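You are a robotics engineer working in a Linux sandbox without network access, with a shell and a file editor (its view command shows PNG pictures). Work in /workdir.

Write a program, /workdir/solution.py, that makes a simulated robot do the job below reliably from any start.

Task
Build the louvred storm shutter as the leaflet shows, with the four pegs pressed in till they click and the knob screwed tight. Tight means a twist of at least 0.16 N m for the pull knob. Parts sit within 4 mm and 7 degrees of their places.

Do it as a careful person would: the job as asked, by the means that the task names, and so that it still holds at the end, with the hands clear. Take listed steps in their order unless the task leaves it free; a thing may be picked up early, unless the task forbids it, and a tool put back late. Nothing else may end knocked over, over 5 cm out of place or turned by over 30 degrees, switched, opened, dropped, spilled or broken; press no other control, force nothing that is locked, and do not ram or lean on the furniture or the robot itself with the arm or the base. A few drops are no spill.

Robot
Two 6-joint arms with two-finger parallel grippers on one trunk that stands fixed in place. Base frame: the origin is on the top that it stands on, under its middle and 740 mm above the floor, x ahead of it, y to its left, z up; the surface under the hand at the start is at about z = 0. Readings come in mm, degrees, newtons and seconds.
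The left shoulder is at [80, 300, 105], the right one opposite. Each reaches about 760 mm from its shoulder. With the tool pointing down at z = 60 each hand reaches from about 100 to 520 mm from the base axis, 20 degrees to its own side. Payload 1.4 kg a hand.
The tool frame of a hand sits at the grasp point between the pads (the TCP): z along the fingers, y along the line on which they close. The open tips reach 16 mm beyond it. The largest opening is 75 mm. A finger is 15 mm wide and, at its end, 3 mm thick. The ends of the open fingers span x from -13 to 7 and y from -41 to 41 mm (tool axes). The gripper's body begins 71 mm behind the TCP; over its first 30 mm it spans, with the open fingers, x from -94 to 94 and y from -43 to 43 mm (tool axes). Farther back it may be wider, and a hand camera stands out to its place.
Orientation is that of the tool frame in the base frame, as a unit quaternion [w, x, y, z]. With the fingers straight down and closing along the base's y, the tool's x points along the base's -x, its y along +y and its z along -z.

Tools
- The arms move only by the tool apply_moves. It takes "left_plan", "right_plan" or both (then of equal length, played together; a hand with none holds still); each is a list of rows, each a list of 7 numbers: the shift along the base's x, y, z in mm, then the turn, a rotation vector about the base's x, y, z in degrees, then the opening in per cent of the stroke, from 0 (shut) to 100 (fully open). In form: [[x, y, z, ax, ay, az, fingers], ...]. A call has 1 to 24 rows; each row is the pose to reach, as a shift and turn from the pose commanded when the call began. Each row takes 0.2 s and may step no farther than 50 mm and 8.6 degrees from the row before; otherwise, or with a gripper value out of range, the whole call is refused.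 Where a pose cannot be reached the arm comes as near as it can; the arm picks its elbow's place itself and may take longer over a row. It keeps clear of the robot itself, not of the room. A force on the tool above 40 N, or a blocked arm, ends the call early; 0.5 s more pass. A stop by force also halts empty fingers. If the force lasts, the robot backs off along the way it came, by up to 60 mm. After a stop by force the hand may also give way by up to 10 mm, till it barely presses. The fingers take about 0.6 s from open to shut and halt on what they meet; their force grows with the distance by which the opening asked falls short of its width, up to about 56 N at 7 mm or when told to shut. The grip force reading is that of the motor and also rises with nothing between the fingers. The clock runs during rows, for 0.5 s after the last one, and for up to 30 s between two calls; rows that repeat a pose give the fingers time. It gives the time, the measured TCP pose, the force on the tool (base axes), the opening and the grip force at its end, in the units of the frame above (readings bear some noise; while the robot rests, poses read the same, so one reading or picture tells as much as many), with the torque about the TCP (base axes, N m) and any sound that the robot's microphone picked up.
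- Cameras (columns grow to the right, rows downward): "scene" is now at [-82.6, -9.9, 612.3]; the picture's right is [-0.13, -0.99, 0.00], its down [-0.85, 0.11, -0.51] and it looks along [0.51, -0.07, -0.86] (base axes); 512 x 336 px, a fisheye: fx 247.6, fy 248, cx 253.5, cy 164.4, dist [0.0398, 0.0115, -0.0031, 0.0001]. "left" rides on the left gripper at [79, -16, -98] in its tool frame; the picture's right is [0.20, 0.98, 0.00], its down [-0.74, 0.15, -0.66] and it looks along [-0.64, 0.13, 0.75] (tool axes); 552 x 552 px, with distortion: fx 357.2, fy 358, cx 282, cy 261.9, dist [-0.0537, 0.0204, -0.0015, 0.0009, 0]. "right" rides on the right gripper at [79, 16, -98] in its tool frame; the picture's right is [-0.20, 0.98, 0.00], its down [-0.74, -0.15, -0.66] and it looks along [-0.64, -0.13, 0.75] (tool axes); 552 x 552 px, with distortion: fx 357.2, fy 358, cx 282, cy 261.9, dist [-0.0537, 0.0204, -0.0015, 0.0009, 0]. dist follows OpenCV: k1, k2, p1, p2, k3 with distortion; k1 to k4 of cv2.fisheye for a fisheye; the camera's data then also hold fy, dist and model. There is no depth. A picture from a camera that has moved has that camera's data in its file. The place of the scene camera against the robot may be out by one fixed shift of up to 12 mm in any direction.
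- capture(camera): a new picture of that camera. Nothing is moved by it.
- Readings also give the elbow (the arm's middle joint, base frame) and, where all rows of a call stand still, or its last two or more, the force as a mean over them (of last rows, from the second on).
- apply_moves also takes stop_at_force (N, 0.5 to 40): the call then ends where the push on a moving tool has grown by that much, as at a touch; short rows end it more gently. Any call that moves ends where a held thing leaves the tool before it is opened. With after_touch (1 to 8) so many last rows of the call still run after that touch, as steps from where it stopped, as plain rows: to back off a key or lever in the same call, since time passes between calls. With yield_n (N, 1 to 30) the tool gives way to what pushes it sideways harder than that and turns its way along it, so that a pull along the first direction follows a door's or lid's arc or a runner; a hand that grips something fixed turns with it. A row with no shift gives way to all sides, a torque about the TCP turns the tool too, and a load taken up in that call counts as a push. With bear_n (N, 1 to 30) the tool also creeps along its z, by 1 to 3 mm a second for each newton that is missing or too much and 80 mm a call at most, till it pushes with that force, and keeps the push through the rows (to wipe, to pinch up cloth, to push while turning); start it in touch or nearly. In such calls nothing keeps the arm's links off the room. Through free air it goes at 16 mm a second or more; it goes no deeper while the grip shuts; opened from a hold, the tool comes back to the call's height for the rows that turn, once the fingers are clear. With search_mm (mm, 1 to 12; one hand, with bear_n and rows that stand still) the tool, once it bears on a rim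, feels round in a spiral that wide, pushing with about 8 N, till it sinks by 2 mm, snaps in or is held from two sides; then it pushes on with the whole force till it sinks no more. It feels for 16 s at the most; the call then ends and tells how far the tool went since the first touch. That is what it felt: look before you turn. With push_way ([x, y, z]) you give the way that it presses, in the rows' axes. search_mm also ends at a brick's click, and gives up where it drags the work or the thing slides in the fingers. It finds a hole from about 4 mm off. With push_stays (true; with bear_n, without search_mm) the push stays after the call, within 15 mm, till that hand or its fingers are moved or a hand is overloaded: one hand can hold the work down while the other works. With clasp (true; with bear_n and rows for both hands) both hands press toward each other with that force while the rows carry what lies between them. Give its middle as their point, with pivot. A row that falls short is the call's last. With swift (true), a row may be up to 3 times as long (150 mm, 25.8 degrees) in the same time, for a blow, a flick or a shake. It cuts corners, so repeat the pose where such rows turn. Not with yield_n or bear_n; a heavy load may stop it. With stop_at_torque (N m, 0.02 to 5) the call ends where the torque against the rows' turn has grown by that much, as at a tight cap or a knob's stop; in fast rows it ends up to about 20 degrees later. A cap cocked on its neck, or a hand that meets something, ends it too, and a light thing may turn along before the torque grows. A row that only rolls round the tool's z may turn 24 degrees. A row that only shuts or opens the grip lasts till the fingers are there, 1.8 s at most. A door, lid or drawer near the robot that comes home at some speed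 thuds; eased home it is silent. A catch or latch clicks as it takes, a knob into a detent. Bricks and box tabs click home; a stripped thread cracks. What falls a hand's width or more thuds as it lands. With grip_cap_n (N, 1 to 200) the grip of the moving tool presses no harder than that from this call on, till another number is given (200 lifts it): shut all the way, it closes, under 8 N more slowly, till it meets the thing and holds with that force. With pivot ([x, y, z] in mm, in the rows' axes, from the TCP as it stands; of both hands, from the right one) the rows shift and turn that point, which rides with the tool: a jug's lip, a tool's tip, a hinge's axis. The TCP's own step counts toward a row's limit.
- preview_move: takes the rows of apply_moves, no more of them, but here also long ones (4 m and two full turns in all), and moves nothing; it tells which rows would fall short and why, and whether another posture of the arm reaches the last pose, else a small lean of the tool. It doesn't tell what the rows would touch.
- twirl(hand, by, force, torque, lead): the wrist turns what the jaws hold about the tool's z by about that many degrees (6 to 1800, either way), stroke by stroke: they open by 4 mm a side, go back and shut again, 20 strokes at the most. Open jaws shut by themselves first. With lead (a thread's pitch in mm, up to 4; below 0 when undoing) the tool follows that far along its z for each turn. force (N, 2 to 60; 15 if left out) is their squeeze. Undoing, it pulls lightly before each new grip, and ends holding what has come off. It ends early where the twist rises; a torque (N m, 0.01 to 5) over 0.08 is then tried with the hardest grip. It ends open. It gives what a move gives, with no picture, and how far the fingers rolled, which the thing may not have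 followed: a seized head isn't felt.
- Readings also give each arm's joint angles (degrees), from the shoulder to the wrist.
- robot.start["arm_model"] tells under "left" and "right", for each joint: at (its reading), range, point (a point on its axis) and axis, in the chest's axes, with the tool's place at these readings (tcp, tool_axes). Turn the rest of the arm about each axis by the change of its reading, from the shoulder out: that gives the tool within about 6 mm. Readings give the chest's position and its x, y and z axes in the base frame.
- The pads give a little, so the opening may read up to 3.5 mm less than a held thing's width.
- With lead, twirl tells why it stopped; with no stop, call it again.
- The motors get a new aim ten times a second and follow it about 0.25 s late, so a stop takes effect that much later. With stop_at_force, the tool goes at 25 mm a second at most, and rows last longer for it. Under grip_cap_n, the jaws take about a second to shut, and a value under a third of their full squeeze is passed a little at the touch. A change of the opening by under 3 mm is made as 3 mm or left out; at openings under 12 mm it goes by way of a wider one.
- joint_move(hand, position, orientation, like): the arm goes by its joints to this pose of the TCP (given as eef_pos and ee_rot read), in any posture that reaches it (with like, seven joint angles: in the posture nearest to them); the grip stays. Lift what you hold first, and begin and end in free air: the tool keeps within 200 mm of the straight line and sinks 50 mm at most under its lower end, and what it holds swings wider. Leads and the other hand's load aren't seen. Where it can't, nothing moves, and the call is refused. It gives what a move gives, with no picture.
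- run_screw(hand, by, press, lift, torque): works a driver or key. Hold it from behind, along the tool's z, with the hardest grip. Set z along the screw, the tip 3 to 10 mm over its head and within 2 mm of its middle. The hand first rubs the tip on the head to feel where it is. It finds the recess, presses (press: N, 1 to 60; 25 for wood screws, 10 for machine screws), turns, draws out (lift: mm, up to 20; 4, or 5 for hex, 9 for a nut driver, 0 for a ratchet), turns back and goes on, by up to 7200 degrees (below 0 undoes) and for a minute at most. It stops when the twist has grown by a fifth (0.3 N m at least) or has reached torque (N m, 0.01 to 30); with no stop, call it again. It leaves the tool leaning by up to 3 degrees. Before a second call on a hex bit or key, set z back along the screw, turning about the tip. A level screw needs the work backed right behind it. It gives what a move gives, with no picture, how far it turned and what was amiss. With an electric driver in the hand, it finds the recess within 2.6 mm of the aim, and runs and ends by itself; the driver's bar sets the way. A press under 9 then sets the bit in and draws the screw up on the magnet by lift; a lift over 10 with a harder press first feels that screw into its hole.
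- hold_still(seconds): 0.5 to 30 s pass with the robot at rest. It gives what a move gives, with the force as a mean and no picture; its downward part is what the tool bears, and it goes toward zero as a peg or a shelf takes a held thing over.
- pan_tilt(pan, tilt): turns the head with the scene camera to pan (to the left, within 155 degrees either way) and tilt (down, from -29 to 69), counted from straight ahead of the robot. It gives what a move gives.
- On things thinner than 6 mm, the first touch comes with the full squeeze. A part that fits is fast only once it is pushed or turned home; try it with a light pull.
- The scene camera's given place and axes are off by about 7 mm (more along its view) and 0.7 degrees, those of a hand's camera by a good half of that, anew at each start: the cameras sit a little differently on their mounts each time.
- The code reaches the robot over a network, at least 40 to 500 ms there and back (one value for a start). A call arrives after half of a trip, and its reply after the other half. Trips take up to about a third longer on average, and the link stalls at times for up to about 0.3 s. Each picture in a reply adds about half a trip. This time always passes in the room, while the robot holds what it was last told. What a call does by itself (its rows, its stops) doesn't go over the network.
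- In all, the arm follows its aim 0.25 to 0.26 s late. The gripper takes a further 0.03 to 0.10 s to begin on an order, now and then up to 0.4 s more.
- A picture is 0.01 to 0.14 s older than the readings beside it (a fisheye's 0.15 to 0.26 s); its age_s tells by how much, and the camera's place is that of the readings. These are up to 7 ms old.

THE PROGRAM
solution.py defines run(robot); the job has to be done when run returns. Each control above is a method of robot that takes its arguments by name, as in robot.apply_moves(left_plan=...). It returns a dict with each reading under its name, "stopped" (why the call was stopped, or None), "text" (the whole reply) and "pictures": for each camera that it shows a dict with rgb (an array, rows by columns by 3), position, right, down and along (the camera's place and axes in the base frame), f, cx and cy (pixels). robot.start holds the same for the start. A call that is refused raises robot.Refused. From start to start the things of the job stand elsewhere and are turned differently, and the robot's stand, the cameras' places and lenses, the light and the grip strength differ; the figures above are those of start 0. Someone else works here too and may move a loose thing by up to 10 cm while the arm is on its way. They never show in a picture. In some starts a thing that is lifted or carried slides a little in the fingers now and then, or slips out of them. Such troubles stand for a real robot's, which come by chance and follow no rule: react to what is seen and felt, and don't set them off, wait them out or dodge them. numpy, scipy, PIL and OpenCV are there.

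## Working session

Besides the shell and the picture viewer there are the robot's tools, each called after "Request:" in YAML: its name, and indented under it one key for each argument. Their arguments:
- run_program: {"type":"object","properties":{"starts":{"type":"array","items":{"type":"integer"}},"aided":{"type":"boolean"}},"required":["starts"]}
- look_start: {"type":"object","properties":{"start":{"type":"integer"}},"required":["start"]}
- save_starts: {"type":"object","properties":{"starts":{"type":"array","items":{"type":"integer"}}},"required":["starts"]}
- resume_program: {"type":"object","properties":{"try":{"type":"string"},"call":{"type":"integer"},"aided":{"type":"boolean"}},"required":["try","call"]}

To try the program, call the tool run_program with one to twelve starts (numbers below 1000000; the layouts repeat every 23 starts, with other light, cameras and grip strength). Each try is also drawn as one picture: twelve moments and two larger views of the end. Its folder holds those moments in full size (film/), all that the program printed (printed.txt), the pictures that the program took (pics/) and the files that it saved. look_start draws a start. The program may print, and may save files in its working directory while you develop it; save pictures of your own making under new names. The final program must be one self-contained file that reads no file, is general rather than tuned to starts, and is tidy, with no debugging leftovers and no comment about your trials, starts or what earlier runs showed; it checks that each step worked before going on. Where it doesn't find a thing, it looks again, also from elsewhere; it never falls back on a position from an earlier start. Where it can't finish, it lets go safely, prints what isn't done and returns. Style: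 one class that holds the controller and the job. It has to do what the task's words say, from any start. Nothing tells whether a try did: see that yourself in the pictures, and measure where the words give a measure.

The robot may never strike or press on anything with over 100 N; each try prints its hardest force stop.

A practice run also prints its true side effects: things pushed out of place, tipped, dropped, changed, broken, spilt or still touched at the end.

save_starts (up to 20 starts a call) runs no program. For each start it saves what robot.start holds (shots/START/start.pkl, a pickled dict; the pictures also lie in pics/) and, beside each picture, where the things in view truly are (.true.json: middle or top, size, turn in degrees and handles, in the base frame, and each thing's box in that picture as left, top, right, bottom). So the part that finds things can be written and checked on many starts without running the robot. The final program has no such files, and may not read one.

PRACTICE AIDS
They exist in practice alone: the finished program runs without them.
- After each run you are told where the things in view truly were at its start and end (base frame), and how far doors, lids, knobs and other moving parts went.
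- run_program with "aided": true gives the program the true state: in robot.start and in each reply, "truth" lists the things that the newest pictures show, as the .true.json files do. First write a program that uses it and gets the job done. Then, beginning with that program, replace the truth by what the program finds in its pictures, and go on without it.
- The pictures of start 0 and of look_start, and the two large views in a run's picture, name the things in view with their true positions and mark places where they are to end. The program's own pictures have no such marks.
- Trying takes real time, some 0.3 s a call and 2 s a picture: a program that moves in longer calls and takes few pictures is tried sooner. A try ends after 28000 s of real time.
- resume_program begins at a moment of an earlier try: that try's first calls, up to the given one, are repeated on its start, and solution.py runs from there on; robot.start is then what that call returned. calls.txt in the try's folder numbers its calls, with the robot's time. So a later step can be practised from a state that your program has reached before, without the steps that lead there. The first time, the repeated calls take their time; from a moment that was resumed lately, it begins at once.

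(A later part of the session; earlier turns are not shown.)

```bash
cd /workdir/dev; cat p8_build.py
```

```text
    # ------------------------------------------------------------ seating the parts

    def sight(self, arm):
        """Measures the load against the frame; gives whether the frame was made out."""
        picture = self.photograph(arm)
        if not self.see_load(arm, picture):
            raise Setback(f"the {arm.hand} camera does not make out the {arm.load.shape.name} in the hand")
        return self.see_frame(arm, picture) is not None

    def line_up(self, arm, goal, tolerance):
        """Brings the load to the goal by eye."""
        for _ in range(5):
            seen = self.sight(arm)
            corners = arm.load.shape.corners
            miss = np.linalg.norm(apply(arm.load.pose, corners) - apply(goal, corners), axis=1).max()
            print('  miss', round(miss, 1), gap(arm.load.pose, goal))
            self.settle(arm, goal @ inverse(arm.hold), min(max(tolerance / 2, 0.6), 2))
            if length(gap(arm.load.pose, goal)[:3]) > 6:
                break
            if seen and miss < tolerance:
                return
        raise Setback(f"the {arm.load.shape.name} does not line up")

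    def lower(self, arm, goal, up, pace=0.25):
        """Takes the load to the goal, and gives by how much it stays short of it."""
        self.glide(arm, goal @ inverse(arm.hold), pace, free=False)
        print('  lowered', gap(goal, arm.load.pose))
        return (arm.load.pose[:3, 3] - goal[:3, 3]) @ up

    def deepest(self, arm, home, up, opening, least):
        """How far short of home the load has to be let go, for the fingers to open freely."""
        room = self.room(arm)
        return next((short for short in np.arange(least, 20, 0.5)
                     if room.clearance(arm.joints(shift(up * short) @ home @ inverse(arm.hold)), opening) > 1), 20)

    def leave(self, arm, seat, opening):
        """Lets the load go in its seat."""
        seat.part = arm.load
        self.let_go(arm, opening)

    def inspect(self, arm, seat, doubt, mm, degrees):
        """Measures the part in the seat, if need be from other sides; one that is too far off counts as loose."""
        part = seat.part
        for view in range(4):
            if view:
                arm = self.face(part.bounds(), 200 if part.shape.round else 280) or arm
            picture = self.photograph(arm)
            self.see_frame(arm, picture)
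            if self.measure(arm, picture, part, doubt + part.doubt(2.5 * view + 0.1)):
                off = seat.misfit()
                print('  seated', off)
                if (np.abs(off[:3]) < mm).all() and (np.abs(off[3:]) < degrees).all():
                    return
                if view:
                    break
        else:
            self.lose(part)
        seat.part = None
        raise Setback(f"the {part.shape.name} is not in its seat")

    def insert_slat(self, arm, seat, goal):
        """Dips one end of the slat between the rails and draws it against its rail, so that the other end clears."""
        slat, up = arm.load, seat.up
        home = seat.home @ inverse(seat.pose) @ goal
        under = -home[:3, 1] * np.sign(home[2, 1])

        def staged(end, short, ahead, lean, sink):
            return nudged(home, np.append(short * up + ahead * end + sink * under, lean * cross(up, end)))

        ends = np.outer([1, -1], home[:3, 0] * np.sign(inverse(arm.hold)[0, 3]))
        end = min(ends, key=lambda end: self.ease(arm, staged(end, 72, -3, 5, 1) @ inverse(arm.hold)) - end @ ends[0] / 2)
        self.travel(arm, arm.joints(staged(end, 72, -3, 5, 1) @ inverse(arm.hold)))
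        for _ in range(3):
            self.line_up(arm, staged(end, 68, -3, 5, 1), 6)
            for stage in ((56, -3, 5, 1), (56, 5.5, 5, 1), (46, 4, 0, 1.5), (30, 0.5, 0, 0.5)):
                self.lower(arm, staged(end, *stage), up, 0.2)
            self.sight(arm)
            shorts = (apply(slat.pose @ inverse(home), home[:3, 3] + 98 * ends) - home[:3, 3]) @ up
            print('  now', gap(home, slat.pose), shorts)
            if shorts.max() < 39:
                break
            self.lower(arm, staged(end, 68, 0, 0, 0), up)
        else:
            raise Setback("the slat does not go into its slots")
        self.lower(arm, shift(up * self.deepest(arm, home, up, 12, 8)) @ home, up)
        self.leave(arm, seat, 14)
        slat.pose = home
        self.rise(arm, 50 * up)
        self.inspect(arm, seat, spread(home, [0.7, 0.7, 2], [1, 1.5, 0.5]), [10, 4, 3.5], [12, 2.5, 3])

    def lay_strip(self, arm, seat, goal):
        """Sets the strip's near end down, draws it against the end rail, and then lowers the far end."""
        strip, home = arm.load, seat.home @ inverse(seat.pose) @ goal
        near = home[:3, 0] * np.sign(inverse(arm.hold)[0, 3])
        inward = unit((self.frame.pose[:3, 3] - home[:3, 3]) * [1, 1, 0])
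        heel = shift(home[:3, 3] + 147 * near - 6 * Z)

        def staged(rise, ahead, aside, lean):
            return shift(rise * Z + ahead * near + aside * inward) @ heel @ turn(cross(Z, near) * lean) @ inverse(heel) @ home

        self.travel(arm, arm.joints(staged(40, -5, 3, 3) @ inverse(arm.hold)))
        for _ in range(3):
            self.line_up(arm, staged(18, -5, 3, 3), 3)
            for stage in ((1.5, -5, 3, 3), (1.5, 4, 2.5, 3), (2, 3.5, 2.5, -0.7), (2, 2, 0.3, -0.7)):
                self.lower(arm, staged(*stage), Z, 0.15)
            self.sight(arm)
            ends = apply(strip.pose @ inverse(home), heel[:3, 3] - np.outer([0, 294], near))
            print('  now', gap(home, strip.pose), ends[:, 2])
            if (ends[:, 2] < [RAIL_TOP - 2, RAIL_TOP - 3.5]).all():
                break
            self.lower(arm, staged(18, 0, 3, 3), Z)
        else:
            raise Setback("the cover strip does not go down between the rails")
        self.leave(arm, seat, 28)
        strip.pose = home
        self.glide(arm, shift(45 * Z + 25 * near) @ arm.pose(), 0.5)
        self.inspect(arm, seat, spread(home, [2, 2, 0.5], [0.5, 0.2, 0.5]), [3, 4, 2.5], 4)

    def strip_offset(self, arm, home):
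        """By how much the strip's hole lies beside the frame's hole under this peg."""
        strip = min(self.all_of(STRIP), key=lambda strip: length(strip.pose[:3, 3] - home[:3, 3]))
        self.measure(arm, self.photograph(arm), strip, spread(strip.pose, [0.7, 0.7, 0.2], [0.2, 0.05, 0.2]))
        holes = apply(strip.pose, np.outer([-136.2, 136.2], X))
        return min((holes - home[:3, 3]) * [1, 1, 0], key=length)

    def start_peg(self, arm, seat, goal):
        """Feeds the peg through the strip's hole, pecking round if need be, and stands it in the frame's."""
        peg, home = arm.load, seat.home @ inverse(seat.pose) @ goal
        self.travel(arm, arm.joints(shift(Z * 60) @ home @ inverse(arm.hold)))
        self.line_up(arm, shift(Z * 42) @ home, 8)
        self.clicked = False
        offset, across = self.strip_offset(arm, home), arm.pose()[:3, 1] * [1, 1, 0]
        print('  offset', offset)
        pecks = np.array([[0, 0], [2.3, 0], [-2.3, 0], [0, 2], [0, -2], [4.6, 0], [-4.6, 0]]) @ [cross(across, Z), across]
        for peck in pecks:
            self.line_up(arm, shift(offset + peck + Z * 30) @ home, 1.2)
            if self.lower(arm, shift(offset + peck + Z * 15) @ home, Z, 0.08) < 7:
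                break
            self.lower(arm, shift(offset + peck + Z * 28) @ home, Z)
        else:
            raise Setback("the peg does not find the strip's hole")
        short = self.deepest(arm, home, Z, 24, 8)
        for peck in pecks:
            self.settle(arm, shift(peck + Z * 16) @ home @ inverse(arm.hold), 0.8)
            self.lower(arm, shift(peck + Z * short) @ home, Z, 0.08)
            self.sight(arm)
            print('  in hole', short, gap(home, peg.pose))
            if peg.pose[2, 3] - home[2, 3] < max(PEG_STARTED, short + 1.5):
                break
        else:
            raise Setback("the peg does not find the frame's hole")
        self.leave(arm, seat, 28)
        peg.pose = shift(Z * 10) @ home
        self.glide(arm, shift(Z * 15) @ arm.pose() @ shift(-30 * Z), 0.4)
        self.inspect(arm, seat, spread(home, [2, 2, 3], 3), [5, 5, PEG_STARTED + 0.5], 10)

    def press_peg(self, seat):
        """Presses on the peg's head with shut fingertips, harder and harder till it clicks."""
        peg, top, options = seat.part, seat.home[:3, 3] + 8 * Z, []
        tools = combined(shift(top), fan(Z, range(0, 360, 15)), fan(Y, (-10, -20, -30, -40)), DOWN, shift([-6, 0, -15]))
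        for arm in self.arms:
            room = self.room(arm, [peg])
            for T in tools:
                effort = self.effort(arm, room, T, [35 * (Z - T[:3, 2] / 2)], 0)
                if effort < math.inf:
                    levers = (carried(top - T[:3, 3]) @ jacobian(arm.hand, arm.joints(T)))[2]
                    options.append((effort + 2 * np.abs(levers[3:]).sum() + angle(T[:3, 2], -Z) / 10, len(options), arm, T, levers))
        if not options:
            raise Setback("no hand can press the peg")
        arm, T, levers = min(options)[2:]
        print('  press with', arm.hand, min(options)[0], angle(T[:3, 2], -Z), levers)
        above = shift(35 * (Z - T[:3, 2] / 2)) @ T
        arm.opening = 30
        self.travel(arm, arm.joints(above))
        picture = self.photograph(arm)
        self.see_frame(arm, picture)
        self.measure(arm, picture, peg, spread(peg.pose, [1, 1, 3], 2))
        proud = max(peg.pose[2, 3] - seat.home[2, 3], 0)
        beside = (apply(peg.pose, 8 * Z) - top) * [1, 1, 0]
        print('  proud', proud, gap(seat.home, peg.pose))
        arm.opening = 0
        self.glide(arm, shift(beside + Z * (proud + 12)) @ T)
        self.settle(arm, shift(beside + Z * (proud + 5)) @ T)
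        self.glide(arm, T, 0.1, free=False)
        q = arm.joints(T)
        for newtons in range(5, 36, 5):
            if self.clicked or length(gap(T, arm.pose())[:2]) > 9:
                break
            lead = np.degrees(-newtons * np.degrees(levers) / 1000 / arm.STIFFNESS)
            reply = self.sweep(arm, [q + arm.lag(q, np.sign(lead) * (np.abs(lead) > 0.3)) + lead], 0.2)
            print('  press', newtons, gap(T, arm.pose()), reply[arm.hand + '_wrist_force'])
        self.sweep(arm, [q], 0.3)
        self.glide(arm, shift(Z * 20) @ T, free=False)
        arm.opening = 30
        self.glide(arm, above, free=False)
        peg.pose = seat.home if self.clicked else peg.pose
        self.inspect(arm, seat, spread(seat.home, [0.7, 0.7, 2 if self.clicked else 5], 1.5), [4, 4, 5 if self.clicked else 2.5], 6)

    def stroke(self, arm, seat):
        """The longest run of tool poses, 5 degrees apart, by which the arm can turn the knob on its stud."""
        upright = pose_of(seat.home[:3, 3] + KNOB_GRIP * Z, arm_base(arm.hand) - seat.home[:3, 3], -Z)
        tools, room = upright @ fan(Z, range(-150, 151, 5)), self.room(arm, self.all_of(KNOB))
        free = [self.effort(arm, room, T, [6 * Z], 44) < math.inf for T in tools]
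        runs = [[n for n, _ in run] for usable, run in itertools.groupby(enumerate(free), lambda each: each[1]) if usable]
        tools = tools[max(runs, key=len, default=[])]
        ends = np.flatnonzero(self.ease(arm, shift(35 * Z) @ tools) < math.inf)
        return tools[ends[0]:ends[-1] + 1] if len(ends) else tools[:0]

    def roll(self, arm, tools, height, free=False):
        """Takes the tool through these poses, raised by the height; gives the torque then felt about the vertical."""
        reply = self.follow(arm, [arm.joints(shift(height * Z) @ T) for T in tools], free=free)
        return abs(reply[arm.hand + "_torque"][2])

    def start_knob(self, arm, seat, goal):
        """Sets the knob on its stud, turns it back to find the thread, and then gives it a first turn."""
        knob, tools = arm.load, self.stroke(arm, seat)
        if len(tools) < 10:
            raise Setback("the hand has no room to turn the knob")
        first = int(np.argmin(self.ease(arm, shift(35 * Z) @ tools) - tools[:, :3, 0] @ self.frame.pose[:3, 1]))
        home = pose_of(seat.home[:3, 3], (tools[first] @ arm.hold)[:3, 0], Z)
        self.make_way(arm, arm.joints(tools, rough=True))
        self.travel(arm, arm.joints(shift(Z * 35) @ home @ inverse(arm.hold)))
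        self.line_up(arm, shift(Z * 25) @ home, 8)
        for _ in range(4):
            self.line_up(arm, shift(Z * 14) @ home, 1.2)
            self.lower(arm, shift(Z * 3) @ home, Z, 0.08)
            self.sight(arm)
            print('  on stud', gap(home, knob.pose))
            if knob.pose[2, 3] - home[2, 3] < 7.5:
                break
            self.lower(arm, shift(Z * 14) @ home, Z)
        else:
            raise Setback("the knob does not find its stud")
        turns = tools @ inverse(tools[first]) @ home @ inverse(arm.hold)
        self.roll(arm, turns[first::-1], 4)
        self.roll(arm, turns, 3.5)
        self.leave(arm, seat, 44)
        knob.pose = shift(Z * 5.5) @ home
        self.glide(arm, shift(Z * 25) @ arm.pose())
        self.inspect(arm, seat, spread(home, [1, 1, 2], 2), [3, 3, 9], 8)

    def screw_knob(self, seat):
        """Runs the knob down with a light grip that slips at the end, then turns it firmly till it is tight."""
        knob = seat.part
        arm, tools = max(((arm, self.stroke(arm, seat)) for arm in self.arms), key=lambda option: len(option[1]))
        if len(tools) < 10:
            raise Setback("no hand has room to turn the knob")
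        arm.opening, before, friction, firm = 44, math.inf, 0.0, 0
        self.make_way(arm, arm.joints(tools, rough=True))
        self.travel(arm, arm.joints(shift(32 * Z) @ tools[0]))
        for _ in range(3600 // (5 * len(tools)) + 4):
            picture = self.photograph(arm)
            self.see_frame(arm, picture)
            if not self.measure(arm, picture, knob, spread(seat.home, [0.3, 0.3, 1], 0.5)):
                self.inspect(arm, seat, spread(seat.home, [1, 1, 2], 2), [3, 3, 9], 8)
                raise Setback("the knob is not to be made out on its stud")
            height = seat.misfit()[2]
            firm += firm > 0 or height < 2 and before - height < len(tools) / 180
            before = height
            self.settle(arm, shift(height * Z) @ tools[0], 2)
            self.grip(arm, 0, grip_cap_n=15 if not firm else 45 if firm < 3 else 200)
            for piece in np.array_split(np.arange(1, len(tools)), len(tools) // 3 if firm else 1):
                twist = self.roll(arm, tools[piece], height - 0.5) - friction
                print('  twist', round(height, 2), firm, round(twist, 2), friction)
                if firm and twist > TIGHT:
                    break
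            self.grip(arm, 44)
            felt = self.roll(arm, tools[piece[-1]::-1], height, free=True)
            friction = friction if firm else felt
            if firm and twist > TIGHT:
                self.glide(arm, shift(30 * Z) @ arm.pose())
                self.inspect(arm, seat, spread(seat.home, [1, 1, 1], 1), 3, 6)
                return
        raise Setback("the knob does not come tight")

    # ------------------------------------------------------------ the job

    def lay_out_seats(self):
        """The seats in the leaflet's order."""
        F, lean = self.frame.pose, turn(X * SLOT_LEAN)
        self.seats = [Seat(f"slat {n + 1}", SLAT, F @ shift([0, 102 - SLOT_PITCH * n, 23.9]) @ lean, (F @ lean)[:3, 2], 10, 62)
                      for n in range(SLAT.count)]
        self.seats += [Seat(f"cover strip {n + 1}", STRIP, F @ shift([x, 0, COMB_TOP + 6]) @ turn(Z * 90), Z, 5, 40)
                       for n, x in enumerate((89.25, -89.25))]
        self.seats += [Seat(f"peg {n + 1}", PEG, F @ shift(hole + 19.6 * Z), Z, 13, 45) for n, hole in enumerate(PEG_HOLES)]
        self.seats += [Seat("knob", KNOB, F @ shift([0, 159, RAIL_TOP + 14.8]), Z, 5, 35)]

    def recover(self, afresh):
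        """After a setback: notes a part that was lost, gets the hands out of harm's way and, if asked, empties them."""
        for arm in self.arms:
            if arm.load and arm.width < arm.grasp.width - 4.5:
                self.lose(arm.load)
                arm.load = None
            with contextlib.suppress(Setback):
                if arm.pose()[2, 3] < 100:
                    self.rise(arm, 50 * steepest(arm.pose()))
            with contextlib.suppress(Setback):
                if arm.load and afresh:
                    self.set_aside(arm)

    def fill(self, seat):
        if seat.part is None:
            insert = {SLAT: self.insert_slat, STRIP: self.lay_strip, PEG: self.start_peg, KNOB: self.start_knob}[seat.kind]
            arm, goal = self.fetch(seat)
            insert(arm, seat, goal)
        if seat.kind is PEG:
            self.press_peg(seat)
        if seat.kind is KNOB:
            self.screw_knob(seat)
        seat.done = True

    def persist(self, step, *arguments, tries=9):
        for count in range(1, tries + 1):
            try:
                return step(*arguments)
            except Setback as setback:
                print('SETBACK', setback)
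                self.recover(afresh=count % 3 == 0)
                if count == tries:
                    raise

    def prepare(self):
        for arm in self.arms:
            self.reset_aim(arm)
        self.persist(self.survey)
        self.lay_out_seats()
        for arm in self.arms:
            self.persist(self.calibrate, arm)

    def build(self):
        try:
            self.prepare()
            for last, seat in zip(self.seats[:1] + self.seats, self.seats):
                if seat.kind is not last.kind:
                    self.persist(self.survey)
                if not seat.done:
                    self.persist(self.fill, seat)
            print("The shutter is built.")
        except Setback as setback:
            print(f"Not done, as {setback}:", ", ".join(seat.name for seat in self.seats if not seat.done) or "all steps")
        for arm in self.arms:
            with contextlib.suppress(Setback):
                self.persist(self.travel, arm, RAISED, tries=3)
```

```bash
cd /workdir/dev; cat p6_seeing.py; cat dbg.py
```

```text
    # ------------------------------------------------------------ measuring with the hands' cameras

    def gripper(self, arm):
        key = arm.hand, round(arm.width)
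        if key not in self.grippers:
            self.grippers[key] = Shape("dark", gripper_solids(*key), 2.0)
        return self.grippers[key]

    def photograph(self, arm):
        data = self.robot.capture(camera=arm.hand)["pictures"][arm.hand]
        picture = Picture(data, arm.pose() @ arm.mount, self.balances.get(arm.hand))
        self.balances[arm.hand] = picture.balance
        return picture

    def find_mount(self, arm, picture):
        """Places the camera on its gripper by the fingers' outline, the camera's place being the better known."""
        mount = picture.pose = nominal_mount(arm.hand)
        lever = carried(-mount[:3, 3])
        doubt = lever @ spread(mount, 4, 0.3) @ lever.T
        starts = np.vstack([np.zeros(3), 6 * np.eye(3), -6 * np.eye(3)])
        fits = [picture.fit(self.gripper(arm), np.eye(4), doubt, reach=30, start=shift(s)) for s in starts]
        best = max(fits, key=lambda fit: fit.count)
        best = picture.fit(self.gripper(arm), np.eye(4), doubt, reach=6, start=best.pose)
        arm.mount = inverse(best.pose) @ mount
        picture.pose = arm.pose() @ arm.mount
        return best.count > 80

    def screens(self, picture, thing):
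        """The shapes and poses of whatever may hide a part of the thing."""
        eye, near = picture.pose[:3, 3], []
        sight = unit(thing.pose[:3, 3] - eye)
        for each in self.things:
            to = each.pose[:3, 3] - eye
            if (each is not thing and each.shape not in (TRUNK, WALL, HOLDER, REST)
                    and length(cross(to, sight)) < each.shape.radius + thing.shape.radius):
                near.append((each.shape, each.pose))
        return near + [(self.gripper(arm), arm.pose()) for arm in self.arms]

    def best_fit(self, picture, thing, doubt, tries=16):
        """Fits the thing from its pose and, while that is poor, from others that the doubt allows."""
        others, scale = self.screens(picture, thing), [1, 1, 1] + [thing.shape.radius / 80] * 3
        mm = math.sqrt(np.linalg.eigvalsh(doubt * np.outer(scale, scale))[-1])
        pixels = mm * picture.K[0, 0] / length(thing.pose[:3, 3] - picture.pose[:3, 3])
        reach = min(max(2.5 * pixels, 7.0), 30.0)
        fit = picture.fit(thing.shape, thing.pose, doubt, others, reach)
        for _ in range(min(int(pixels / 1.5), tries)):
            if fit.share > 0.8 and fit.count > thing.shape.enough:
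                break
            start = nudged(thing.pose, self.random.multivariate_normal(np.zeros(6), doubt))
            fit = max(fit, picture.fit(thing.shape, thing.pose, doubt, others, reach, start), key=Fit.worth)
        return fit

    def measure(self, arm, picture, thing, doubt, share=0.55):
        """Fits the thing in a hand's picture, and divides the correction between it and the arm's errors.

        doubt is the covariance of the thing's own pose. Gives the fit, or None if the thing is not there.
        """
        slopes = arm.slopes(thing.pose[:3, 3]) * (thing is not arm.load)
        total = slopes @ arm.doubt @ slopes.T + doubt
        fit = self.best_fit(picture, thing, total)
        if thing.shape in (SLAT, STRIP) and fit.ends < 0.6:
            along, others = np.append(thing.pose[:3, 0], np.zeros(3)), self.screens(picture, thing)
            slack = np.outer(along, along) * 15 ** 2
            slid = max((picture.fit(thing.shape, thing.pose, total + slack, others, 12, nudged(fit.pose, along * mm))
                        for mm in (-27, -18, -11, -5, 5, 11, 18, 27)), key=Fit.worth)
            if slid.ends > max(fit.ends + 0.2, 0.45) and slid.worth() > fit.worth():
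                fit, doubt, total = slid, doubt + slack, total + slack
        if fit.share < share or fit.count < thing.shape.enough:
            return None
        seen = inverse(picture.pose) @ fit.pose
        for _ in range(2):
            pull = np.linalg.solve(total, gap(thing.pose, picture.pose @ seen))
            if thing is not self.frame:
                thing.pose, thing.sure = nudged(thing.pose, doubt @ pull), True
            for each in self.arms:
                if each.load is thing:
                    each.hold = inverse(each.pose()) @ thing.pose
            arm.correct(-arm.doubt @ slopes.T @ pull)
            picture.pose = arm.pose() @ arm.mount
        gain = fit.evidence @ np.linalg.inv(np.eye(6) + total @ fit.evidence)
        arm.doubt -= arm.doubt @ slopes.T @ gain @ slopes @ arm.doubt
        arm.doubt = (arm.doubt + arm.doubt.T) / 2
        return fit

    def see_frame(self, arm, picture):
        return self.measure(arm, picture, self.frame, spread(self.frame.pose, 0.15, 0.04))

    def see_load(self, arm, picture):
        """Measures how the load sits in the fingers, between whose pads it can slide and turn."""
        T = arm.pose()
        lever = carried(arm.load.pose[:3, 3] - apply(T, PAD))
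        for loose, share in ((1, 0.72), (4, 0.75), (1, 0.55), (4, 0.6)):
            doubt = spread(T, [2 * loose, 0.3, 2 * loose], [0.6 * loose ** 2, 2 * loose, 0.4])
            if self.measure(arm, picture, arm.load, lever @ doubt @ lever.T, share):
                return True
        return False

    def viewpoint(self, arm, points, distance, avoid=()):
        """Joint angles from which the hand's camera has a free view of the points, or None."""
        point = points.mean(0)
        camera = [shift(-Z * distance * far) @ turn(Y * 20) @ shift(-arm.mount[:3, 3]) for far in (1.0, 1.3, 1.7)]
        tools = combined(shift(point), fan(Z, range(0, 360, 30)), fan(Y, (-5, -20, -35, -50, -65)), DOWN,
                         fan(Z, range(0, 360, 45)), camera)
        postures, cameras = arm.joints(tools, rough=True), tools @ arm.mount
        sights, local = point - cameras[:, :3, 3], (points - cameras[:, None, :3, 3]) @ cameras[:, :3, :3]
        far, outside = np.linalg.norm(sights, axis=1), np.abs(local[..., :2] / local[..., 2:] + [0, 0.35]) - [0.65, 0.3]
        costs = (4 * far / distance + 4 * sights[:, 2] / far + np.linalg.norm(postures - arm.q, axis=1) / 100
                 + 10 * np.maximum(outside, 0).max((1, 2)))
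        for used in avoid:
            costs += 3 * np.exp(-np.linalg.norm(postures - used, axis=1) / 50)
        usable, room = np.flatnonzero(joint_room(postures) > 8), self.room(arm)
        big = [thing for thing in self.things if thing.shape in (LEAFLET, TRUNK, FRAME)]
        for n in usable[np.argsort(costs[usable])][:200]:
            if (all(thing.shape.hit(thing.pose, point - sights[n], sights[n:n + 1] / far[n])[0][0] > far[n] - 3
                    for thing in big) and room.clearance(postures[n], arm.width, arm.cargo()) > 35):
                return postures[n]
        return None

    def calibrate(self, arm):
        """Learns the camera's mount and the arm's errors from several views of the frame."""
        used, good, mounted = [], 0, False
        for distance in (300, 230, 260, 200, 330, 280, 240):
            goal = self.viewpoint(arm, self.frame.pose[None, :3, 3] + RAIL_TOP * Z, distance, used)
            if goal is None:
                continue
            used.append(goal)
            self.travel(arm, goal)
            picture = self.photograph(arm)
            mounted = mounted or self.find_mount(arm, picture)
            good += mounted and self.see_frame(arm, picture) is not None
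            if good == 3:
                return
        raise Setback(f"the {arm.hand} camera does not make out the frame")

    # ------------------------------------------------------------ finding things

    def all_of(self, kind):
        return [thing for thing in self.things if thing.shape is kind]

    def loose(self, kind):
        """The known parts of a kind that are neither in their seats nor in a hand."""
        taken = [seat.part for seat in self.seats] + [arm.load for arm in self.arms]
        return [part for part in self.all_of(kind) if part not in taken]

    def forget(self, part):
        self.things.remove(part)
        self.last_seen[part.shape] = part.pose[:3, 3]

    def lose(self, part):
        """Forgets a part that has to be found again before any other of its kind is used."""
        self.forget(part)
        self.lost.add(part.shape)

    def on_frame(self, point):
        return (np.abs(apply(inverse(self.frame.pose), point)[:2]) < [120, 175]).all()

    def plan_view(self, picture, colour, level):
        """A map of how surely the cells at this height show the colour where no known thing accounts for it."""
        cells, eye = MAP + level * Z, picture.pose[:3, 3]
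        pixels = picture.project(cells)
        shown = picture.shows(pixels, 1) & self.bench & (np.linalg.norm(cells - eye, axis=2) < 3 * (eye[2] - level))
        view = np.where(shown, picture.sample(picture.mask(colour), pixels), np.float32(0.15))
        marked = (view > 0.2) & (colour != "wood")
        balls = np.vstack([arm.balls(arm.q, arm.width)[0 if picture.fisheye else TOOL_BALLS:] for arm in self.arms])
        points, centres = cells[marked], balls[:, :3] - eye
        ahead = (points - eye) @ centres.T / np.linalg.norm(points - eye, axis=1)[:, None]
        covered = ((ahead > 0) & ((centres ** 2).sum(1) - ahead ** 2 < (balls[:, 3] + 3) ** 2)).any(1)
        for thing in self.things:
            if thing.shape in (LEAFLET, TRUNK):
                covered |= picture.hidden(points, [(thing.shape, thing.pose)], 0, 12 if thing.shape is LEAFLET else 25)
            elif thing.shape.colour == colour:
                covered |= picture.hidden(points, [(thing.shape, thing.pose)], -200, 4)
        view[marked] *= ~covered
        return view

    def matches(self, view, kind, rest):
        """For each cell of the map: how well the kind's outline fits there at best, and at which heading."""
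        scores, headings = np.zeros_like(view), np.zeros_like(view)
        x, y, wide, high = cv2.boundingRect(cv2.erode((view > 0.4).astype(np.uint8), np.ones((2, 2))))
        border = int(kind.radius / CELL / 2) + 10
        window = np.s_[max(y - border, 0):y + high + border, max(x - border, 0):x + wide + border]
        for yaw in np.arange(-90, 270 if kind is PEG else 90, max(2.5, 400 / kind.radius)) if wide else ():
            score = cv2.filter2D(view[window], -1, kind.footprint(turn(Z * yaw) @ rest, CELL))
            headings[window][score > scores[window]] = yaw
            scores[window] = np.maximum(scores[window], score)
        return scores, headings

    def make_out(self, arm, picture, kind, place):
        """The part that a hand's picture shows at a place on the map, on the bench or on something; or None."""
        eye, spot, trials = picture.pose[:3, 3], place[:3, 3], []
        rise, room = (eye - spot) / (eye[2] - spot[2]), Room(None, self.things)
        for lift, yaw, rest in itertools.product((0, 14, RAIL_TOP), range(0, 360, 60 if kind is KNOB else 360), kind.rests):
            pose = turn(Z * (yaw + heading(place[:3, 0]))) @ rest
            pose[:3, 3] = spot + rise * (rest[2, 3] + lift - spot[2])
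            thing = Thing(kind, pose)
            doubt = thing.doubt(4 if kind.round else 7)
            doubt[:3, :3] += np.outer(rise, rise) * (8 if lift else 1) ** 2
            fit = self.best_fit(picture, thing, doubt, 3)
            afloat = lift > 0 and room.distances(apply(fit.pose, kind.points)).min() > 6
            worth = fit.worth() * (1 + fit.ends) * (1 - 0.08 * (lift > 0) - (0.4 if kind.round else 0.1) * afloat)
            trials.append((worth * (fit.count > 2.5 * kind.enough), len(trials), thing, doubt, fit))
            if min(fit.share, fit.ends) > 0.88 and trials[-1][0]:
                break
        worth, _, thing, doubt, fit = max(trials)
        if not worth or fit.share < 0.55 or not self.measure(arm, picture, thing, doubt):
            return None
        thing.ground()
        return thing

    def spot(self, picture, kind, arm=None):
        """Adds the missing things of a kind that a picture shows: roughly, or closely in one from the arm."""
        if len(self.all_of(kind)) == kind.count:
            return
        rest = kind.rests[0]
        corners = apply(rest, kind.corners)
        level = rest[2, 3] if kind in PARTS else corners[:, 2].max()
        scores, headings = self.matches(self.plan_view(picture, "bright" if kind is RACK else kind.colour, level), kind, rest)
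        for _ in range(kind.count + 3):
            cell = np.unravel_index(scores.argmax(), scores.shape)
            if scores[cell] < 0.27 or len(self.all_of(kind)) == kind.count:
                return
            place = shift(MAP[cell]) @ turn(Z * headings[cell])
            thing = self.make_out(arm, picture, kind, shift(level * Z) @ place) if arm else Thing(kind, place @ rest)
            local, margin = apply(inverse(place), MAP)[..., :2], 8 if arm else 20
            if thing is None:
                scores[np.linalg.norm(local, axis=2) < 4 + kind.radius / 6] = 0
            else:
                thing.score = scores[cell]
                scores[((local > corners.min(0)[:2] - margin) & (local < corners.max(0)[:2] + margin)).all(2)] = 0
                self.things.append(thing)

    def overview(self):
        """A picture of the whole bench from the scene camera, with the arms raised out of its way."""
        for arm in self.arms:
            if self.frame is None:
                self.follow(arm, [arm.q - [0, 20 * (arm.q[1] > 0), 0, 0, 0, 0], RAISED])
            else:
                self.travel(arm, RAISED)
        self.robot.pan_tilt(pan=next(self.pans), tilt=56)
        self.robot.hold_still(seconds=0.5)
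        data = self.robot.capture(camera="scene")["pictures"]["scene"]
        return Picture(data, pose_of(data["position"], data["right"], data["along"]))

    def find_room(self, picture):
        """Finds the bench's ends, with the wall at the right one, and the leaflet that stands at its back."""
        self.things, self.bench = self.things[:1], np.ones_like(self.bench)
        wood = self.plan_view(picture, "wood", 0)[(MAP[:, 0, 0] > 150) & (MAP[:, 0, 0] < 600)].mean(0)
        ends = MAP[0, np.convolve(wood > 0.5, np.ones(9), "same") > 4, 1]
        if len(ends) < 2:
            raise Setback("the bench is not to be seen")
        self.bench = (MAP[..., 1] > ends[0] + 10) & (MAP[..., 1] < ends[-1] - 10)
        self.things.append(Thing(WALL, shift(ends[0] * Y)))
        white = (self.plan_view(picture, "white", 0) > 0.5) & (MAP[..., 0] > 380)
        white = cv2.morphologyEx(white.astype(np.uint8), cv2.MORPH_OPEN, np.ones((5, 5)))
        hulls = [cv2.convexHull(each) for each in cv2.findContours(white, cv2.RETR_EXTERNAL, cv2.CHAIN_APPROX_NONE)[0]]
        if hulls:
            columns, rows = cv2.approxPolyDP(max(hulls, key=cv2.contourArea), 5, True)[:, 0].T
            corners = MAP[rows, columns]
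            a, b = max(zip(corners, np.roll(corners, -1, 0)), key=lambda edge: edge[1][1] - edge[0][1])
            if length(b - a) > 250:
                self.things.append(Thing(LEAFLET, pose_of((a + b) / 2, a - b, Z) @ turn(X * -30)))

    def find_frame(self, picture):
        """Places the frame on the bench, and gives by how much the camera has it too high."""
        self.spot(picture, FRAME)
        for frame in self.all_of(FRAME):
            rise = unit(picture.pose[:3, 3] - frame.pose[:3, 3])
            doubt = spread(frame.pose, 6, [0.5, 0.5, 3])
            doubt[:3, :3] += np.outer(rise, rise) * 15 ** 2
            fit = self.best_fit(picture, frame, doubt)
            if fit.share > 0.4:
                self.frame, frame.pose = frame, pose_of(fit.pose[:3, 3] * [1, 1, 0], fit.pose[:3, 0], Z)
                self.things += [Thing(BATTENS, frame.pose), Thing(STUD, frame.pose)]
                return fit.pose[2, 3]
        raise Setback("the frame is not to be seen")

    def survey(self):
        """Finds the room, the frame and whatever else the scene camera shows."""
        picture = self.overview()
        if self.frame is None:
            self.find_room(picture)
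            self.scene_error = self.find_frame(picture)
        picture.pose[2, 3] -= self.scene_error
        for kind in (STRIP, PEG, KNOB, BLOCK, REST) + (() if self.slots else (RACK,)):
            self.spot(picture, kind)

    def unpack(self, rack):
        """Takes note of the single slats in the rack and of their holder."""
        self.things.remove(rack)
        self.slots = [rack.pose @ slot for slot in RACK_SLOTS]
        self.things += [Thing(HOLDER, rack.pose)] + [Thing(SLAT, slot) for slot in self.slots]

    def face(self, points, distance):
        """Points a free hand's camera at the points, from a fresh side; gives that arm, or None."""
        for arm in sorted(self.arms, key=lambda arm: length(points.mean(0) - arm_base(arm.hand))):
            goal = None if arm.load else self.viewpoint(arm, points, distance, arm.views[-2:])
            if goal is not None:
                arm.views.append(goal)
                self.travel(arm, goal)
                return arm
        return None

    def look_at(self, point, distance, target=None):
        """Looks at a point with a free hand's camera, and brings the things round it up to date."""
        arm = self.face(target.bounds() if target else point[None], distance)
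        if arm is None:
            return
        picture = self.photograph(arm)
        self.see_frame(arm, picture)
        for thing in [thing for kind in (RACK, *PARTS, BLOCK, REST) for thing in self.loose(kind)]:
            middle = thing.pose[None, :3, 3]
            plain = (picture.shows(picture.project(middle), 60)[0] and length(middle - point) < 200
                     and not picture.hidden(middle + 5 * Z, self.screens(picture, thing), 12, 3)[0])
            if thing is target or plain and (thing.shape.round or thing.shape in (BLOCK, REST)):
                vague = thing.shape in (STRIP, PEG, KNOB) and not thing.sure
                if not vague and self.measure(arm, picture, thing, thing.doubt(3 if thing.sure else 8)):
                    if thing.shape is RACK:
                        self.unpack(thing)
                elif thing.shape not in (BLOCK, REST):
                    self.forget(thing)
        for kind in PARTS if self.slots else PARTS[1:]:
            self.spot(picture, kind, arm)
        for slat in [Thing(SLAT, slot) for slot in self.slots]:
            if (len(self.all_of(SLAT)) < SLAT.count and all(length(gap(slat.pose, each.pose)[:3]) > 15 for each in self.all_of(SLAT))
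                    and self.measure(arm, picture, slat, slat.doubt(3))):
                self.things.append(slat)

    def seek(self, kind):
        """Looks for a missing part: where one was last, then from above, then close up all over the bench."""
        known = len(self.loose(kind))
        points = [point + 10 * Z for point in MAP[60:380:95, 50::100][self.bench[60:380:95, 50::100]]]
        near = self.last_seen.get(kind, self.frame.pose[:3, 3] + 150 * X) * [1, 1, 0] + 10 * Z
        for point in [near, None, near + RAIL_TOP * Z, *sorted(points, key=lambda point: length(point - near))]:
            if point is None:
                self.survey()
            else:
                self.look_at(point, 280)
            if len(self.loose(kind)) > known:
                return
        raise Setback(f"a {kind.name} is nowhere to be seen")


# ======== development only
import pickle, time, traceback, os
np.set_printoptions(precision=2, suppress=True, linewidth=170)
_print = print; LOG = []
def print(*a): LOG.append(' '.join(map(str, a)))
import io, base64, zlib
class Counted:
    def __init__(s, robot, n=0): s.robot, s.calls, s.start, s.Refused = robot, n, robot.start, robot.Refused
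    def __getattr__(s, name):
        f = getattr(s.robot, name)
        def call(**k): s.calls += 1; return f(**k)
        return call
def statics():
    d = {}
    for k, v in globals().items():
        if isinstance(v, Shape) or k in ('Arm', 'Thing', 'Seat', 'Place', 'Grasp'): d[k] = v
    return d
def dump(state):
    ids = {id(v): k for k, v in statics().items()}
    def conv(o):
        if id(o) in ids: return ('static', ids[id(o)])
        if isinstance(o, (Arm, Thing, Place, Grasp)):
            if id(o) not in seen: seen[id(o)] = len(objs); objs.append(None); objs[seen[id(o)]] = (type(o).__name__, conv(o.__dict__))
            return ('obj', seen[id(o)])
        if isinstance(o, dict): return ('dict', [(conv(k), conv(v)) for k, v in o.items()])
        if isinstance(o, (list, tuple, set)): return (type(o).__name__, [conv(v) for v in o])
        return ('raw', o)
    seen, objs = {}, []; top = conv(state)
    return zlib.compress(pickle.dumps((top, objs)))
def undump(blob):
    top, objs = pickle.loads(zlib.decompress(blob)); S = statics(); made = [object.__new__(S[k]) for k, _ in objs]
    def conv(o):
        k, v = o
        return {'static': lambda: S[v], 'obj': lambda: made[v], 'dict': lambda: {conv(a): conv(b) for a, b in v}, 'raw': lambda: v,
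                'list': lambda: [conv(a) for a in v], 'tuple': lambda: tuple(conv(a) for a in v), 'set': lambda: {conv(a) for a in v}}[k]()
    for m, (_, d) in zip(made, objs): m.__dict__.update(conv(d))
    return conv(top)
CK = None
class Dev(ShutterBuilder):
    def checkpoint(s, name):
        if not hasattr(s.robot, 'calls'): return
        state = {k: v for k, v in s.__dict__.items() if k not in ('robot', 'guard', 'grippers', 'pans', 'pic', 'last', 'seen')}
        open(f'ck_{s.robot.calls}_{name.replace(" ", "")}.bin', 'wb').write(dump(state))
    def fill(s, seat):
        s.checkpoint(seat.name); print(seat.name, f't{s.t:.0f} call{s.robot.calls}'); super().fill(seat)
    def restore(s):
        s.__dict__.update(undump(base64.b64decode(CK))); s.robot.calls = CK_CALL; [setattr(x, 'done', x.part is not None) for x in s.seats if not hasattr(x, 'done')]; s.balances = {k: v for k, v in s.balances.items() if len(v) == 3}
    n = 0; t = 0; truth = {}; store = []; texts = []; moves = []
    def take_readings(s, reply):
        s.t = reply['t']; s.last = reply; s.texts.append(reply['text'])
        return super().take_readings(reply)
    def photograph(s, arm):
        s.flush()
        data = s.robot.capture(camera=arm.hand)
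        s.seen = data.get('truth', [])
        data = data['pictures'][arm.hand]
        p = Picture(data, arm.pose() @ arm.mount, s.balances.get(arm.hand)); s.balances[arm.hand] = p.balance
        s.n += 1; p.fits = []; p.tag = f'{s.n} {arm.hand[0]} t{s.t:.0f}'; s.pic = p
        s.store.append(dict(n=s.n, hand=arm.hand, data=data, pose=p.pose, balance=p.balance, width=arm.width, tool=arm.pose(), q=arm.q, meas=[]))
        return p
    def play(s, arm, aims, **o):
        q0 = arm.q
        try: return super().play(arm, aims, **o)
        finally:
            extra = [l for l in s.last['text'].split('\n') if not l.startswith(('t:', 'left_', 'right_', 'chest', 'head')) and 'joints allow' not in l and 'stops so far' not in l]
            s.moves.append(f"t{s.t:.1f} {arm.hand[0]} rows{len(aims)} q{arm.q.round(1)} lead{(aims[-1] - arm.q).round(1)} p{arm.pose()[:3, 3].round(1)} F{s.last[arm.hand + '_wrist_force']} w{arm.width} {' '.join(extra)}")
            if extra: print('   TEXT', s.t, extra)
    def flush(s):
        p = getattr(s, 'pic', None)
        if p is None: return
        im = np.clip(p.rgb[..., ::-1] * 1.2, 0, 255).astype(np.uint8).copy()
        for f in p.fits:
            if hasattr(f, 'marks'):
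                for x, g in zip(f.marks[0], f.marks[2]):
                    cv2.circle(im, tuple(np.round(np.clip(x, -999, 999) * 8).astype(int).tolist()), 8, (0, 255, 0) if g else (0, 0, 255), -1, cv2.LINE_AA, 3)
        if not p.fisheye: im = im[::-1, ::-1].copy()
        cv2.putText(im, p.tag, (5, 24), 0, .9, (0, 255, 255), 2)
        cv2.imwrite(f'd{s.n:03d}.jpg', im); s.pic = None
    def measure(s, arm, picture, thing, doubt, *aa, **kw):
        g = thing.pose.copy(); c0 = picture.pose.copy(); t0 = time.process_time(); real = picture.fit; fits = []
        def spy(*a, **k): fits.append(real(*a, **k)); return fits[-1]
        picture.fit = spy; f = super().measure(arm, picture, thing, doubt, *aa, **kw); del picture.fit
        b = f or max(fits, key=Fit.worth); picture.fits.append(b); name = name_of(thing.shape)
        s.store[-1]['meas'].append(dict(name=name, guess=g, doubt=doubt, cam=c0, fit=b.pose, ok=f is not None, count=b.count, share=b.share))
        print(f'   #{s.n} {arm.hand[0]} {name}{"*" if thing is arm.load else ""} {"ok" if f else "NO"} n{b.count} {b.share:.2f}/{b.ends:.1f} x{len(fits)} d', gap(g, b.pose).round(1), f'{time.process_time() - t0:.1f}s')
        return f
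    def settle(s, arm, goal, *a, **k):
        t = s.t; e = gap(arm.pose(), goal); ok = super().settle(arm, goal, *a, **k)
        if VERBOSE: print(f'   settle {arm.hand[0]} {ok} {s.t - t:.0f}s', e.round(1), '->', gap(arm.pose(), goal).round(1))
        return ok
    def route(s, arm, goal, room):
        t0 = time.process_time(); p = super().route(arm, goal, room)
        if VERBOSE or p is None: print(f'   route {arm.hand[0]} t{s.t:.0f}', goal.round(), None if p is None else len(p), f'{time.process_time() - t0:.1f}s')
        return p
    def overview(s):
        s.flush(); p = super().overview(); s.n += 1; p.fits = []; p.tag = f'{s.n} scene t{s.t:.0f}'; s.pic = p
        return p
    def survey(s):
        super().survey()
        print('  survey', [(name_of(t.shape), t.pose[:2, 3].round().tolist()) for t in s.things if t.shape in (FRAME, STRIP, PEG, KNOB, RACK, BLOCK, REST, LEAFLET)])
    def best_plan(s, parts, seat):
        t0 = time.process_time(); part, chain = super().best_plan(parts, seat)
        gs = seat.kind.grasps
        print('  plan', '>'.join('@' + str(c.pose[:2, 3].round()) if isinstance(c, Place) else c[0].hand[0].upper() + str(gs.index(c[1]) if c[1] in gs else 'h') for c in chain), f't{s.t:.0f} {time.process_time() - t0:.1f}s')
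        return part, chain
    def forget(s, part):
        print('  forget', part.shape.name, part.pose[:3, 3].round()); super().forget(part)
    def look_at(s, point, distance, target=None):
        print('  look_at', point.round(), target and target.shape.name); super().look_at(point, distance, target)
def name_of(shape): return getattr(shape, 'name', '?')
VERBOSE = False
def run(robot):
    if CK and 'left_joint angles' not in robot.start: robot.start = robot.hold_still(seconds=0.5)
    d = Dev(Counted(robot))
    if CK: d.restore()
    try: d.build()
    except Exception: print(traceback.format_exc()[-500:])
    d.flush(); print('END t', d.t); open('log.txt', 'w').write('\n'.join(LOG) + '\n'); _print('\n'.join(l for l in LOG if not l.startswith('  '))[-300:])
    open('moves.txt', 'w').write('\n'.join(d.moves)); open('texts.txt', 'w').write('\n\n'.join(d.texts))
    pickle.dump(d.store, open('store.pkl', 'wb'))
```

```bash
cd /workdir/dev; cat t36.py x15.py off.py t15.py t26.py near_.py; ls ../runs/034_start13; sed -n 1,40p ../runs/034_start13/printed.txt | cut -c1-300
```

```text
from off import *
import re
P=pickle.load(open('/workdir/runs/034_start13/probe.pkl','rb')); b=ShutterBuilder(FakeRobot(RAISED)); a=b.arms[1]; a.errors*=0; room=b.room(a); last=None
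for n,x,y,yaw,gi,slew,T,q,t in P:
    if (n,x)!=last: print(f'\n{n} ({x:.0f},{y:.0f}) {yaw:.0f}:',end=' '); last=n,x
    m=re.search(r'short: (row [\d, row]+)',t); rows=[int(k) for k in re.findall(r'\d+',m[1])] if m else []
    w=PEG.grasps[gi].opening; balls=tool_balls('right',w,T); g=(b.guard.distances(balls[:,:3])-balls[:,3]).min(); c=room.clearance(q,w)
    if not rows: print(f'{gi}{"" if not slew else "+" if slew>0 else "-"}[{g:.0f},{c:.0f}]',end=' ')
    elif g>-5 and c>0: print(f'NO{gi}{"" if not slew else "+" if slew>0 else "-"}[{g:.0f},{c:.0f}]{rows}',end=' ')
import collections
print(); print(collections.Counter(re.sub(r'[\d.]+','#',re.search(r'\(row \d+: ([^;)]*)',t)[1]) if '(row' in t else t[:80] for *_,t in P))
print(P[0][-1])
def _b(s):
    for a in s.arms: s.reset_aim(a); a.errors *= 0
    for a in s.arms: s.follow(a, [a.q - [0, 20, 0, 0, 0, 0], RAISED])
    L, R = s.arms; out = []; s.frame = Thing(FRAME, shift([313, 0, 0])); s.things.append(Thing(Shape('wood', [box([150, 800], [-900, 900], [0, 60])], 1000.), np.eye(4)))
    for a, pts in ((R, [[-40, 0, 60]]), (R, [[-40, 0, 60]]), (L, [[-40, 0, 60]]), (L, [[60, -300, 40]])):
        try:
            q = s.viewpoint(a, np.array(pts, float) + [70, 0, 0] * (pts[0][0] < 0), 300, a.views); a.views.append(q)
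            s.travel(a, q); s.photograph(a)
        except Exception as e: print('view failed', e)
    s.travel(L, np.array([-70, -40, 115, 65, 90, 0.])); s.travel(R, np.array([0, -20, 90, 70, 90, 0.]))
    for n, name, x, y, yaw in NEAR:
        if name != 'peg' or y > 0: continue
        d = apply(turn(Z * (yaw - 90)), X); place = Place(PEG, pose_of(np.array([x, y, 8]) + 12.5 * d, Z, d))
        for gi, g0 in enumerate(PEG.grasps[:38]):
          for slew in (0, 25, -25):
            if gi not in (0, 7, 9, 10, 11, 13, 15, 17, 19, 22, 25, 28, 31, 34, 37) or slew and gi >= 20: continue
            tools = s.tools_at(place, Grasp(turn(X * slew) @ g0.pose, 16)); tools = tools[np.abs(tools[:, 2, 1]) < 0.13]
            if not len(tools): continue
            e = s.ease(R, tools)
            if e.min() == math.inf: continue
            T = tools[e.argmin()]; qs = R.joints(np.array([T @ shift(-55 * Z), T]), rough=True)
            if np.isnan(qs).any(): continue
            above = np.array([qs[0][0], -20, 90, 70, 90, qs[0][5]])
            path = np.vstack([np.linspace(R.q, above, 5)[1:], np.linspace(above, qs[0], 5)[1:], qs[1:]])
            try: t = s.robot.preview_move(right_plan=[[*gap(R.aim, forward('right', q)).tolist(), g0.opening / .75] for q in path])['text']
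            except Exception as e: t = 'REFUSED ' + str(e)
            out.append((n, x, y, yaw, gi, slew, T, qs[1], t))
    pickle.dump(out, open('probe.pkl', 'wb'))
Dev.build = _b
# offline harness: loads the dev parts
import pickle,glob,json,os,sys,time
for f in ('p1_geom','p2_vision','p3_things','p4_arm'): pass
exec(''.join(open(f'/workdir/dev/{f}.py').read() for f in ('p1_geom','p2_vision','p3_things','p4_arm','p5_motion','p6_seeing','p7_job','p8_build')))
np.set_printoptions(precision=2,suppress=True,linewidth=170)
class FakeRobot:
    Refused=KeyError
    def __init__(s,q): s.start={h+'_joint angles':np.insert(q,2,0) for h in HANDS}; s.start.update({h+'_width':75. for h in HANDS}); s.start['text']=''
def grid(ims,cols,out='/workdir/v/a.png'):
    ims=list(ims)
    H=max(i.shape[0] for i in ims);W=max(i.shape[1] for i in ims)
    ims=[cv2.copyMakeBorder(i,0,H-i.shape[0],0,W-i.shape[1],0) for i in ims]
    while len(ims)%cols: ims.append(ims[0]*0)
    cv2.imwrite(out,np.vstack([np.hstack(ims[i:i+cols]) for i in range(0,len(ims),cols)]))
def mapimage(b,pics,k=.6):
    best=np.ones(MAP.shape[:2]); im=np.zeros(MAP.shape,np.float32)
    for p in pics:
        px=p.project(MAP+12*Z); off=np.abs(2*px/(p.size-1)-1).max(-1); u=off<best; best[u]=off[u]; im[u]=p.sample(p.rgb,px)[u]
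    im=np.clip(im[...,::-1]*1.3,0,255).astype(np.uint8)
    for t in b.things:
        if t.shape in (TRUNK,FRAME): continue
        for so in t.shape.solids[:1 if t.shape is LEAFLET else 9]:
            P=(apply(t.pose,so)[:,1::-1]-MAP[0,0,1::-1])/CELL
            cv2.polylines(im,[cv2.convexHull((P*8).astype(np.int32))],True,(0,255,0) if t.shape is not PEG else (255,255,0),1,cv2.LINE_AA,3)
    c=int((b.frame.pose[1,3]+1100)/2); im=im[:,max(c-390,0):c+300]
    return cv2.resize(im[::-1,::-1],None,fx=k,fy=k,interpolation=cv2.INTER_AREA)

SH={k.name:k for k in (FRAME,SLAT,STRIP,PEG,KNOB,RACK,BLOCK,REST)}; SH.update(leaflet=LEAFLET,trunk=TRUNK,wall=WALL,holder=HOLDER,battens=BATTENS,stud=STUD)
def layout(n):
    b=ShutterBuilder(FakeRobot(RAISED)); L=pickle.load(open(f'/workdir/dev/lay{n}.pkl','rb')); b.bench=L[-1][1]
    b.things=[Thing(SH[k],T@turn(X*-30*(k=='leaflet'))) for k,T in L[:-1]]; b.frame=b.all_of(FRAME)[0]; b.lay_out_seats()
    for a in b.arms: a.errors*=0
    if b.all_of(RACK): b.unpack(b.all_of(RACK)[0])
    return b
def chain_text(b,chain):
    o=[]
    for c in chain[1:-1]:
        if isinstance(c,Place): o.append('@')
        else:
            gs=chain[0].kind.grasps; o.append(c[0].hand[0].upper()+str(gs.index(c[1]) if c[1] in gs else 'h'))
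    return '>'.join(o)
import zlib
_src=open('/workdir/dev/dbg.py').read(); exec(_src[_src.index('def statics'):_src.index('CK = None')])
def ckload(run,name,index=0):
    d=sorted(glob.glob(f'/workdir/runs/*{run}*'),key=len)[0]
    f=sorted(glob.glob(f'{d}/ck_*_{name}.bin'),key=lambda f:int(f.split('ck_')[1].split('_')[0]))[index]
    b=ShutterBuilder(FakeRobot(RAISED)); b.__dict__.update(undump(open(f,'rb').read())); return b
def why(b,part,seat):
    kind=part.shape
    print('part',part.pose[:3,3],'x',part.pose[:3,0],'z',part.pose[:3,2],'sure',part.sure,'r',[round(length((part.pose[:3,3]-arm_base(h))[:2])) for h in HANDS])
    print('  near',[(getattr(t.shape,'name','?'),t.pose[:3,3].round().tolist(),round(heading(t.pose[:3,0]))) for t in b.things if t is not part and length(t.pose[:2,3]-part.pose[:2,3])<230])
    for nm,place in (('pick',Place(kind,part.pose)),('seat',seat)):
        for a in b.arms:
            room=b.room(a,[part]); o=[]
            for gi,g in enumerate(kind.grasps):
                if place is seat and not g.final: continue
                t=b.tools_at(place,g); e=b.ease(a,t).min() if len(t) else np.inf
                if e<np.inf: o.append(f'{gi}:{e:.1f}/{b.best_tool(a,room,place,g)[0]:.1f}')
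            print('  ',nm,a.hand,' '.join(o))
def stored(run,n):
    d=sorted(glob.glob(f'/workdir/runs/*{run}*'),key=len)[0]
    if d not in _ST: _ST[d]=pickle.load(open(d+'/store.pkl','rb'))
    e=next(e for e in _ST[d] if e['n']==n); return e,Picture(e['data'],e['pose'],e['balance'])
_ST={}
from off import *
for n in map(int,sys.argv[1:]):
    b=layout(n); line=f'{n:2d}:'; t0=time.time()
    for seat in b.seats:
        parts=sorted(b.loose(seat.kind),key=lambda p:p.pose[1,3])[:1 if seat.kind is SLAT else None]
        if not parts: line+=' -'; continue
        try:
            part,chain=b.best_plan(parts,seat); line+=' '+chain_text(b,chain); part.pose=seat.home; seat.part=part
        except Setback as e:
            line+=' FAIL'+str(parts[0].pose[:2,3].round()); parts[0].pose=seat.home; seat.part=parts[0]
        if seat.name in('slat 7','cover strip 2','peg 4'): line+=' |'
    print(line,f'{time.time()-t0:.0f}s',flush=True)
from off import *
b=ckload(sys.argv[1],sys.argv[2],int(sys.argv[3]) if len(sys.argv)>3 else 0)
seat=next(s for s in b.seats if not s.done)
for a in b.arms: print(a.hand,a.errors[0],a.errors[3], a.load)
for p in b.loose(seat.kind): why(b,p,seat)
NEAR = [(0, 'peg', 29.0, -166.0, -167.0), (3, 'peg', 110.0, -451.0, -53.0), (5, 'peg', 42.0, -477.0, -128.0), (6, 'peg', 91.0, -436.0, -93.0), (8, 'peg', 186.0, -317.0, -145.0), (9, 'peg', 91.0, -124.0, 42.0), (9, 'peg', 26.0, -140.0, -179.0), (10, 'peg', 175.0, -244.0, -105.0), (11, 'peg', 50.0, -449.0, -56.0), (12, 'peg', 48.0, -143.0, -112.0), (13, 'peg', 80.0, -427.0, 153.0), (20, 'peg', 103.0, -433.0, -162.0)]
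calls.txt
film
film.png
log.txt
moves.txt
pics
printed.txt
probe.pkl
solution.py
store.pkl
texts.txt
view failed 'NoneType' object is not subscriptable
view failed unsupported operand type(s) for -: 'float' and 'NoneType'
view failed 'NoneType' object is not subscriptable
view failed operands could not be broadcast together with shapes (1,3) (0,) 
END t 25.3
```

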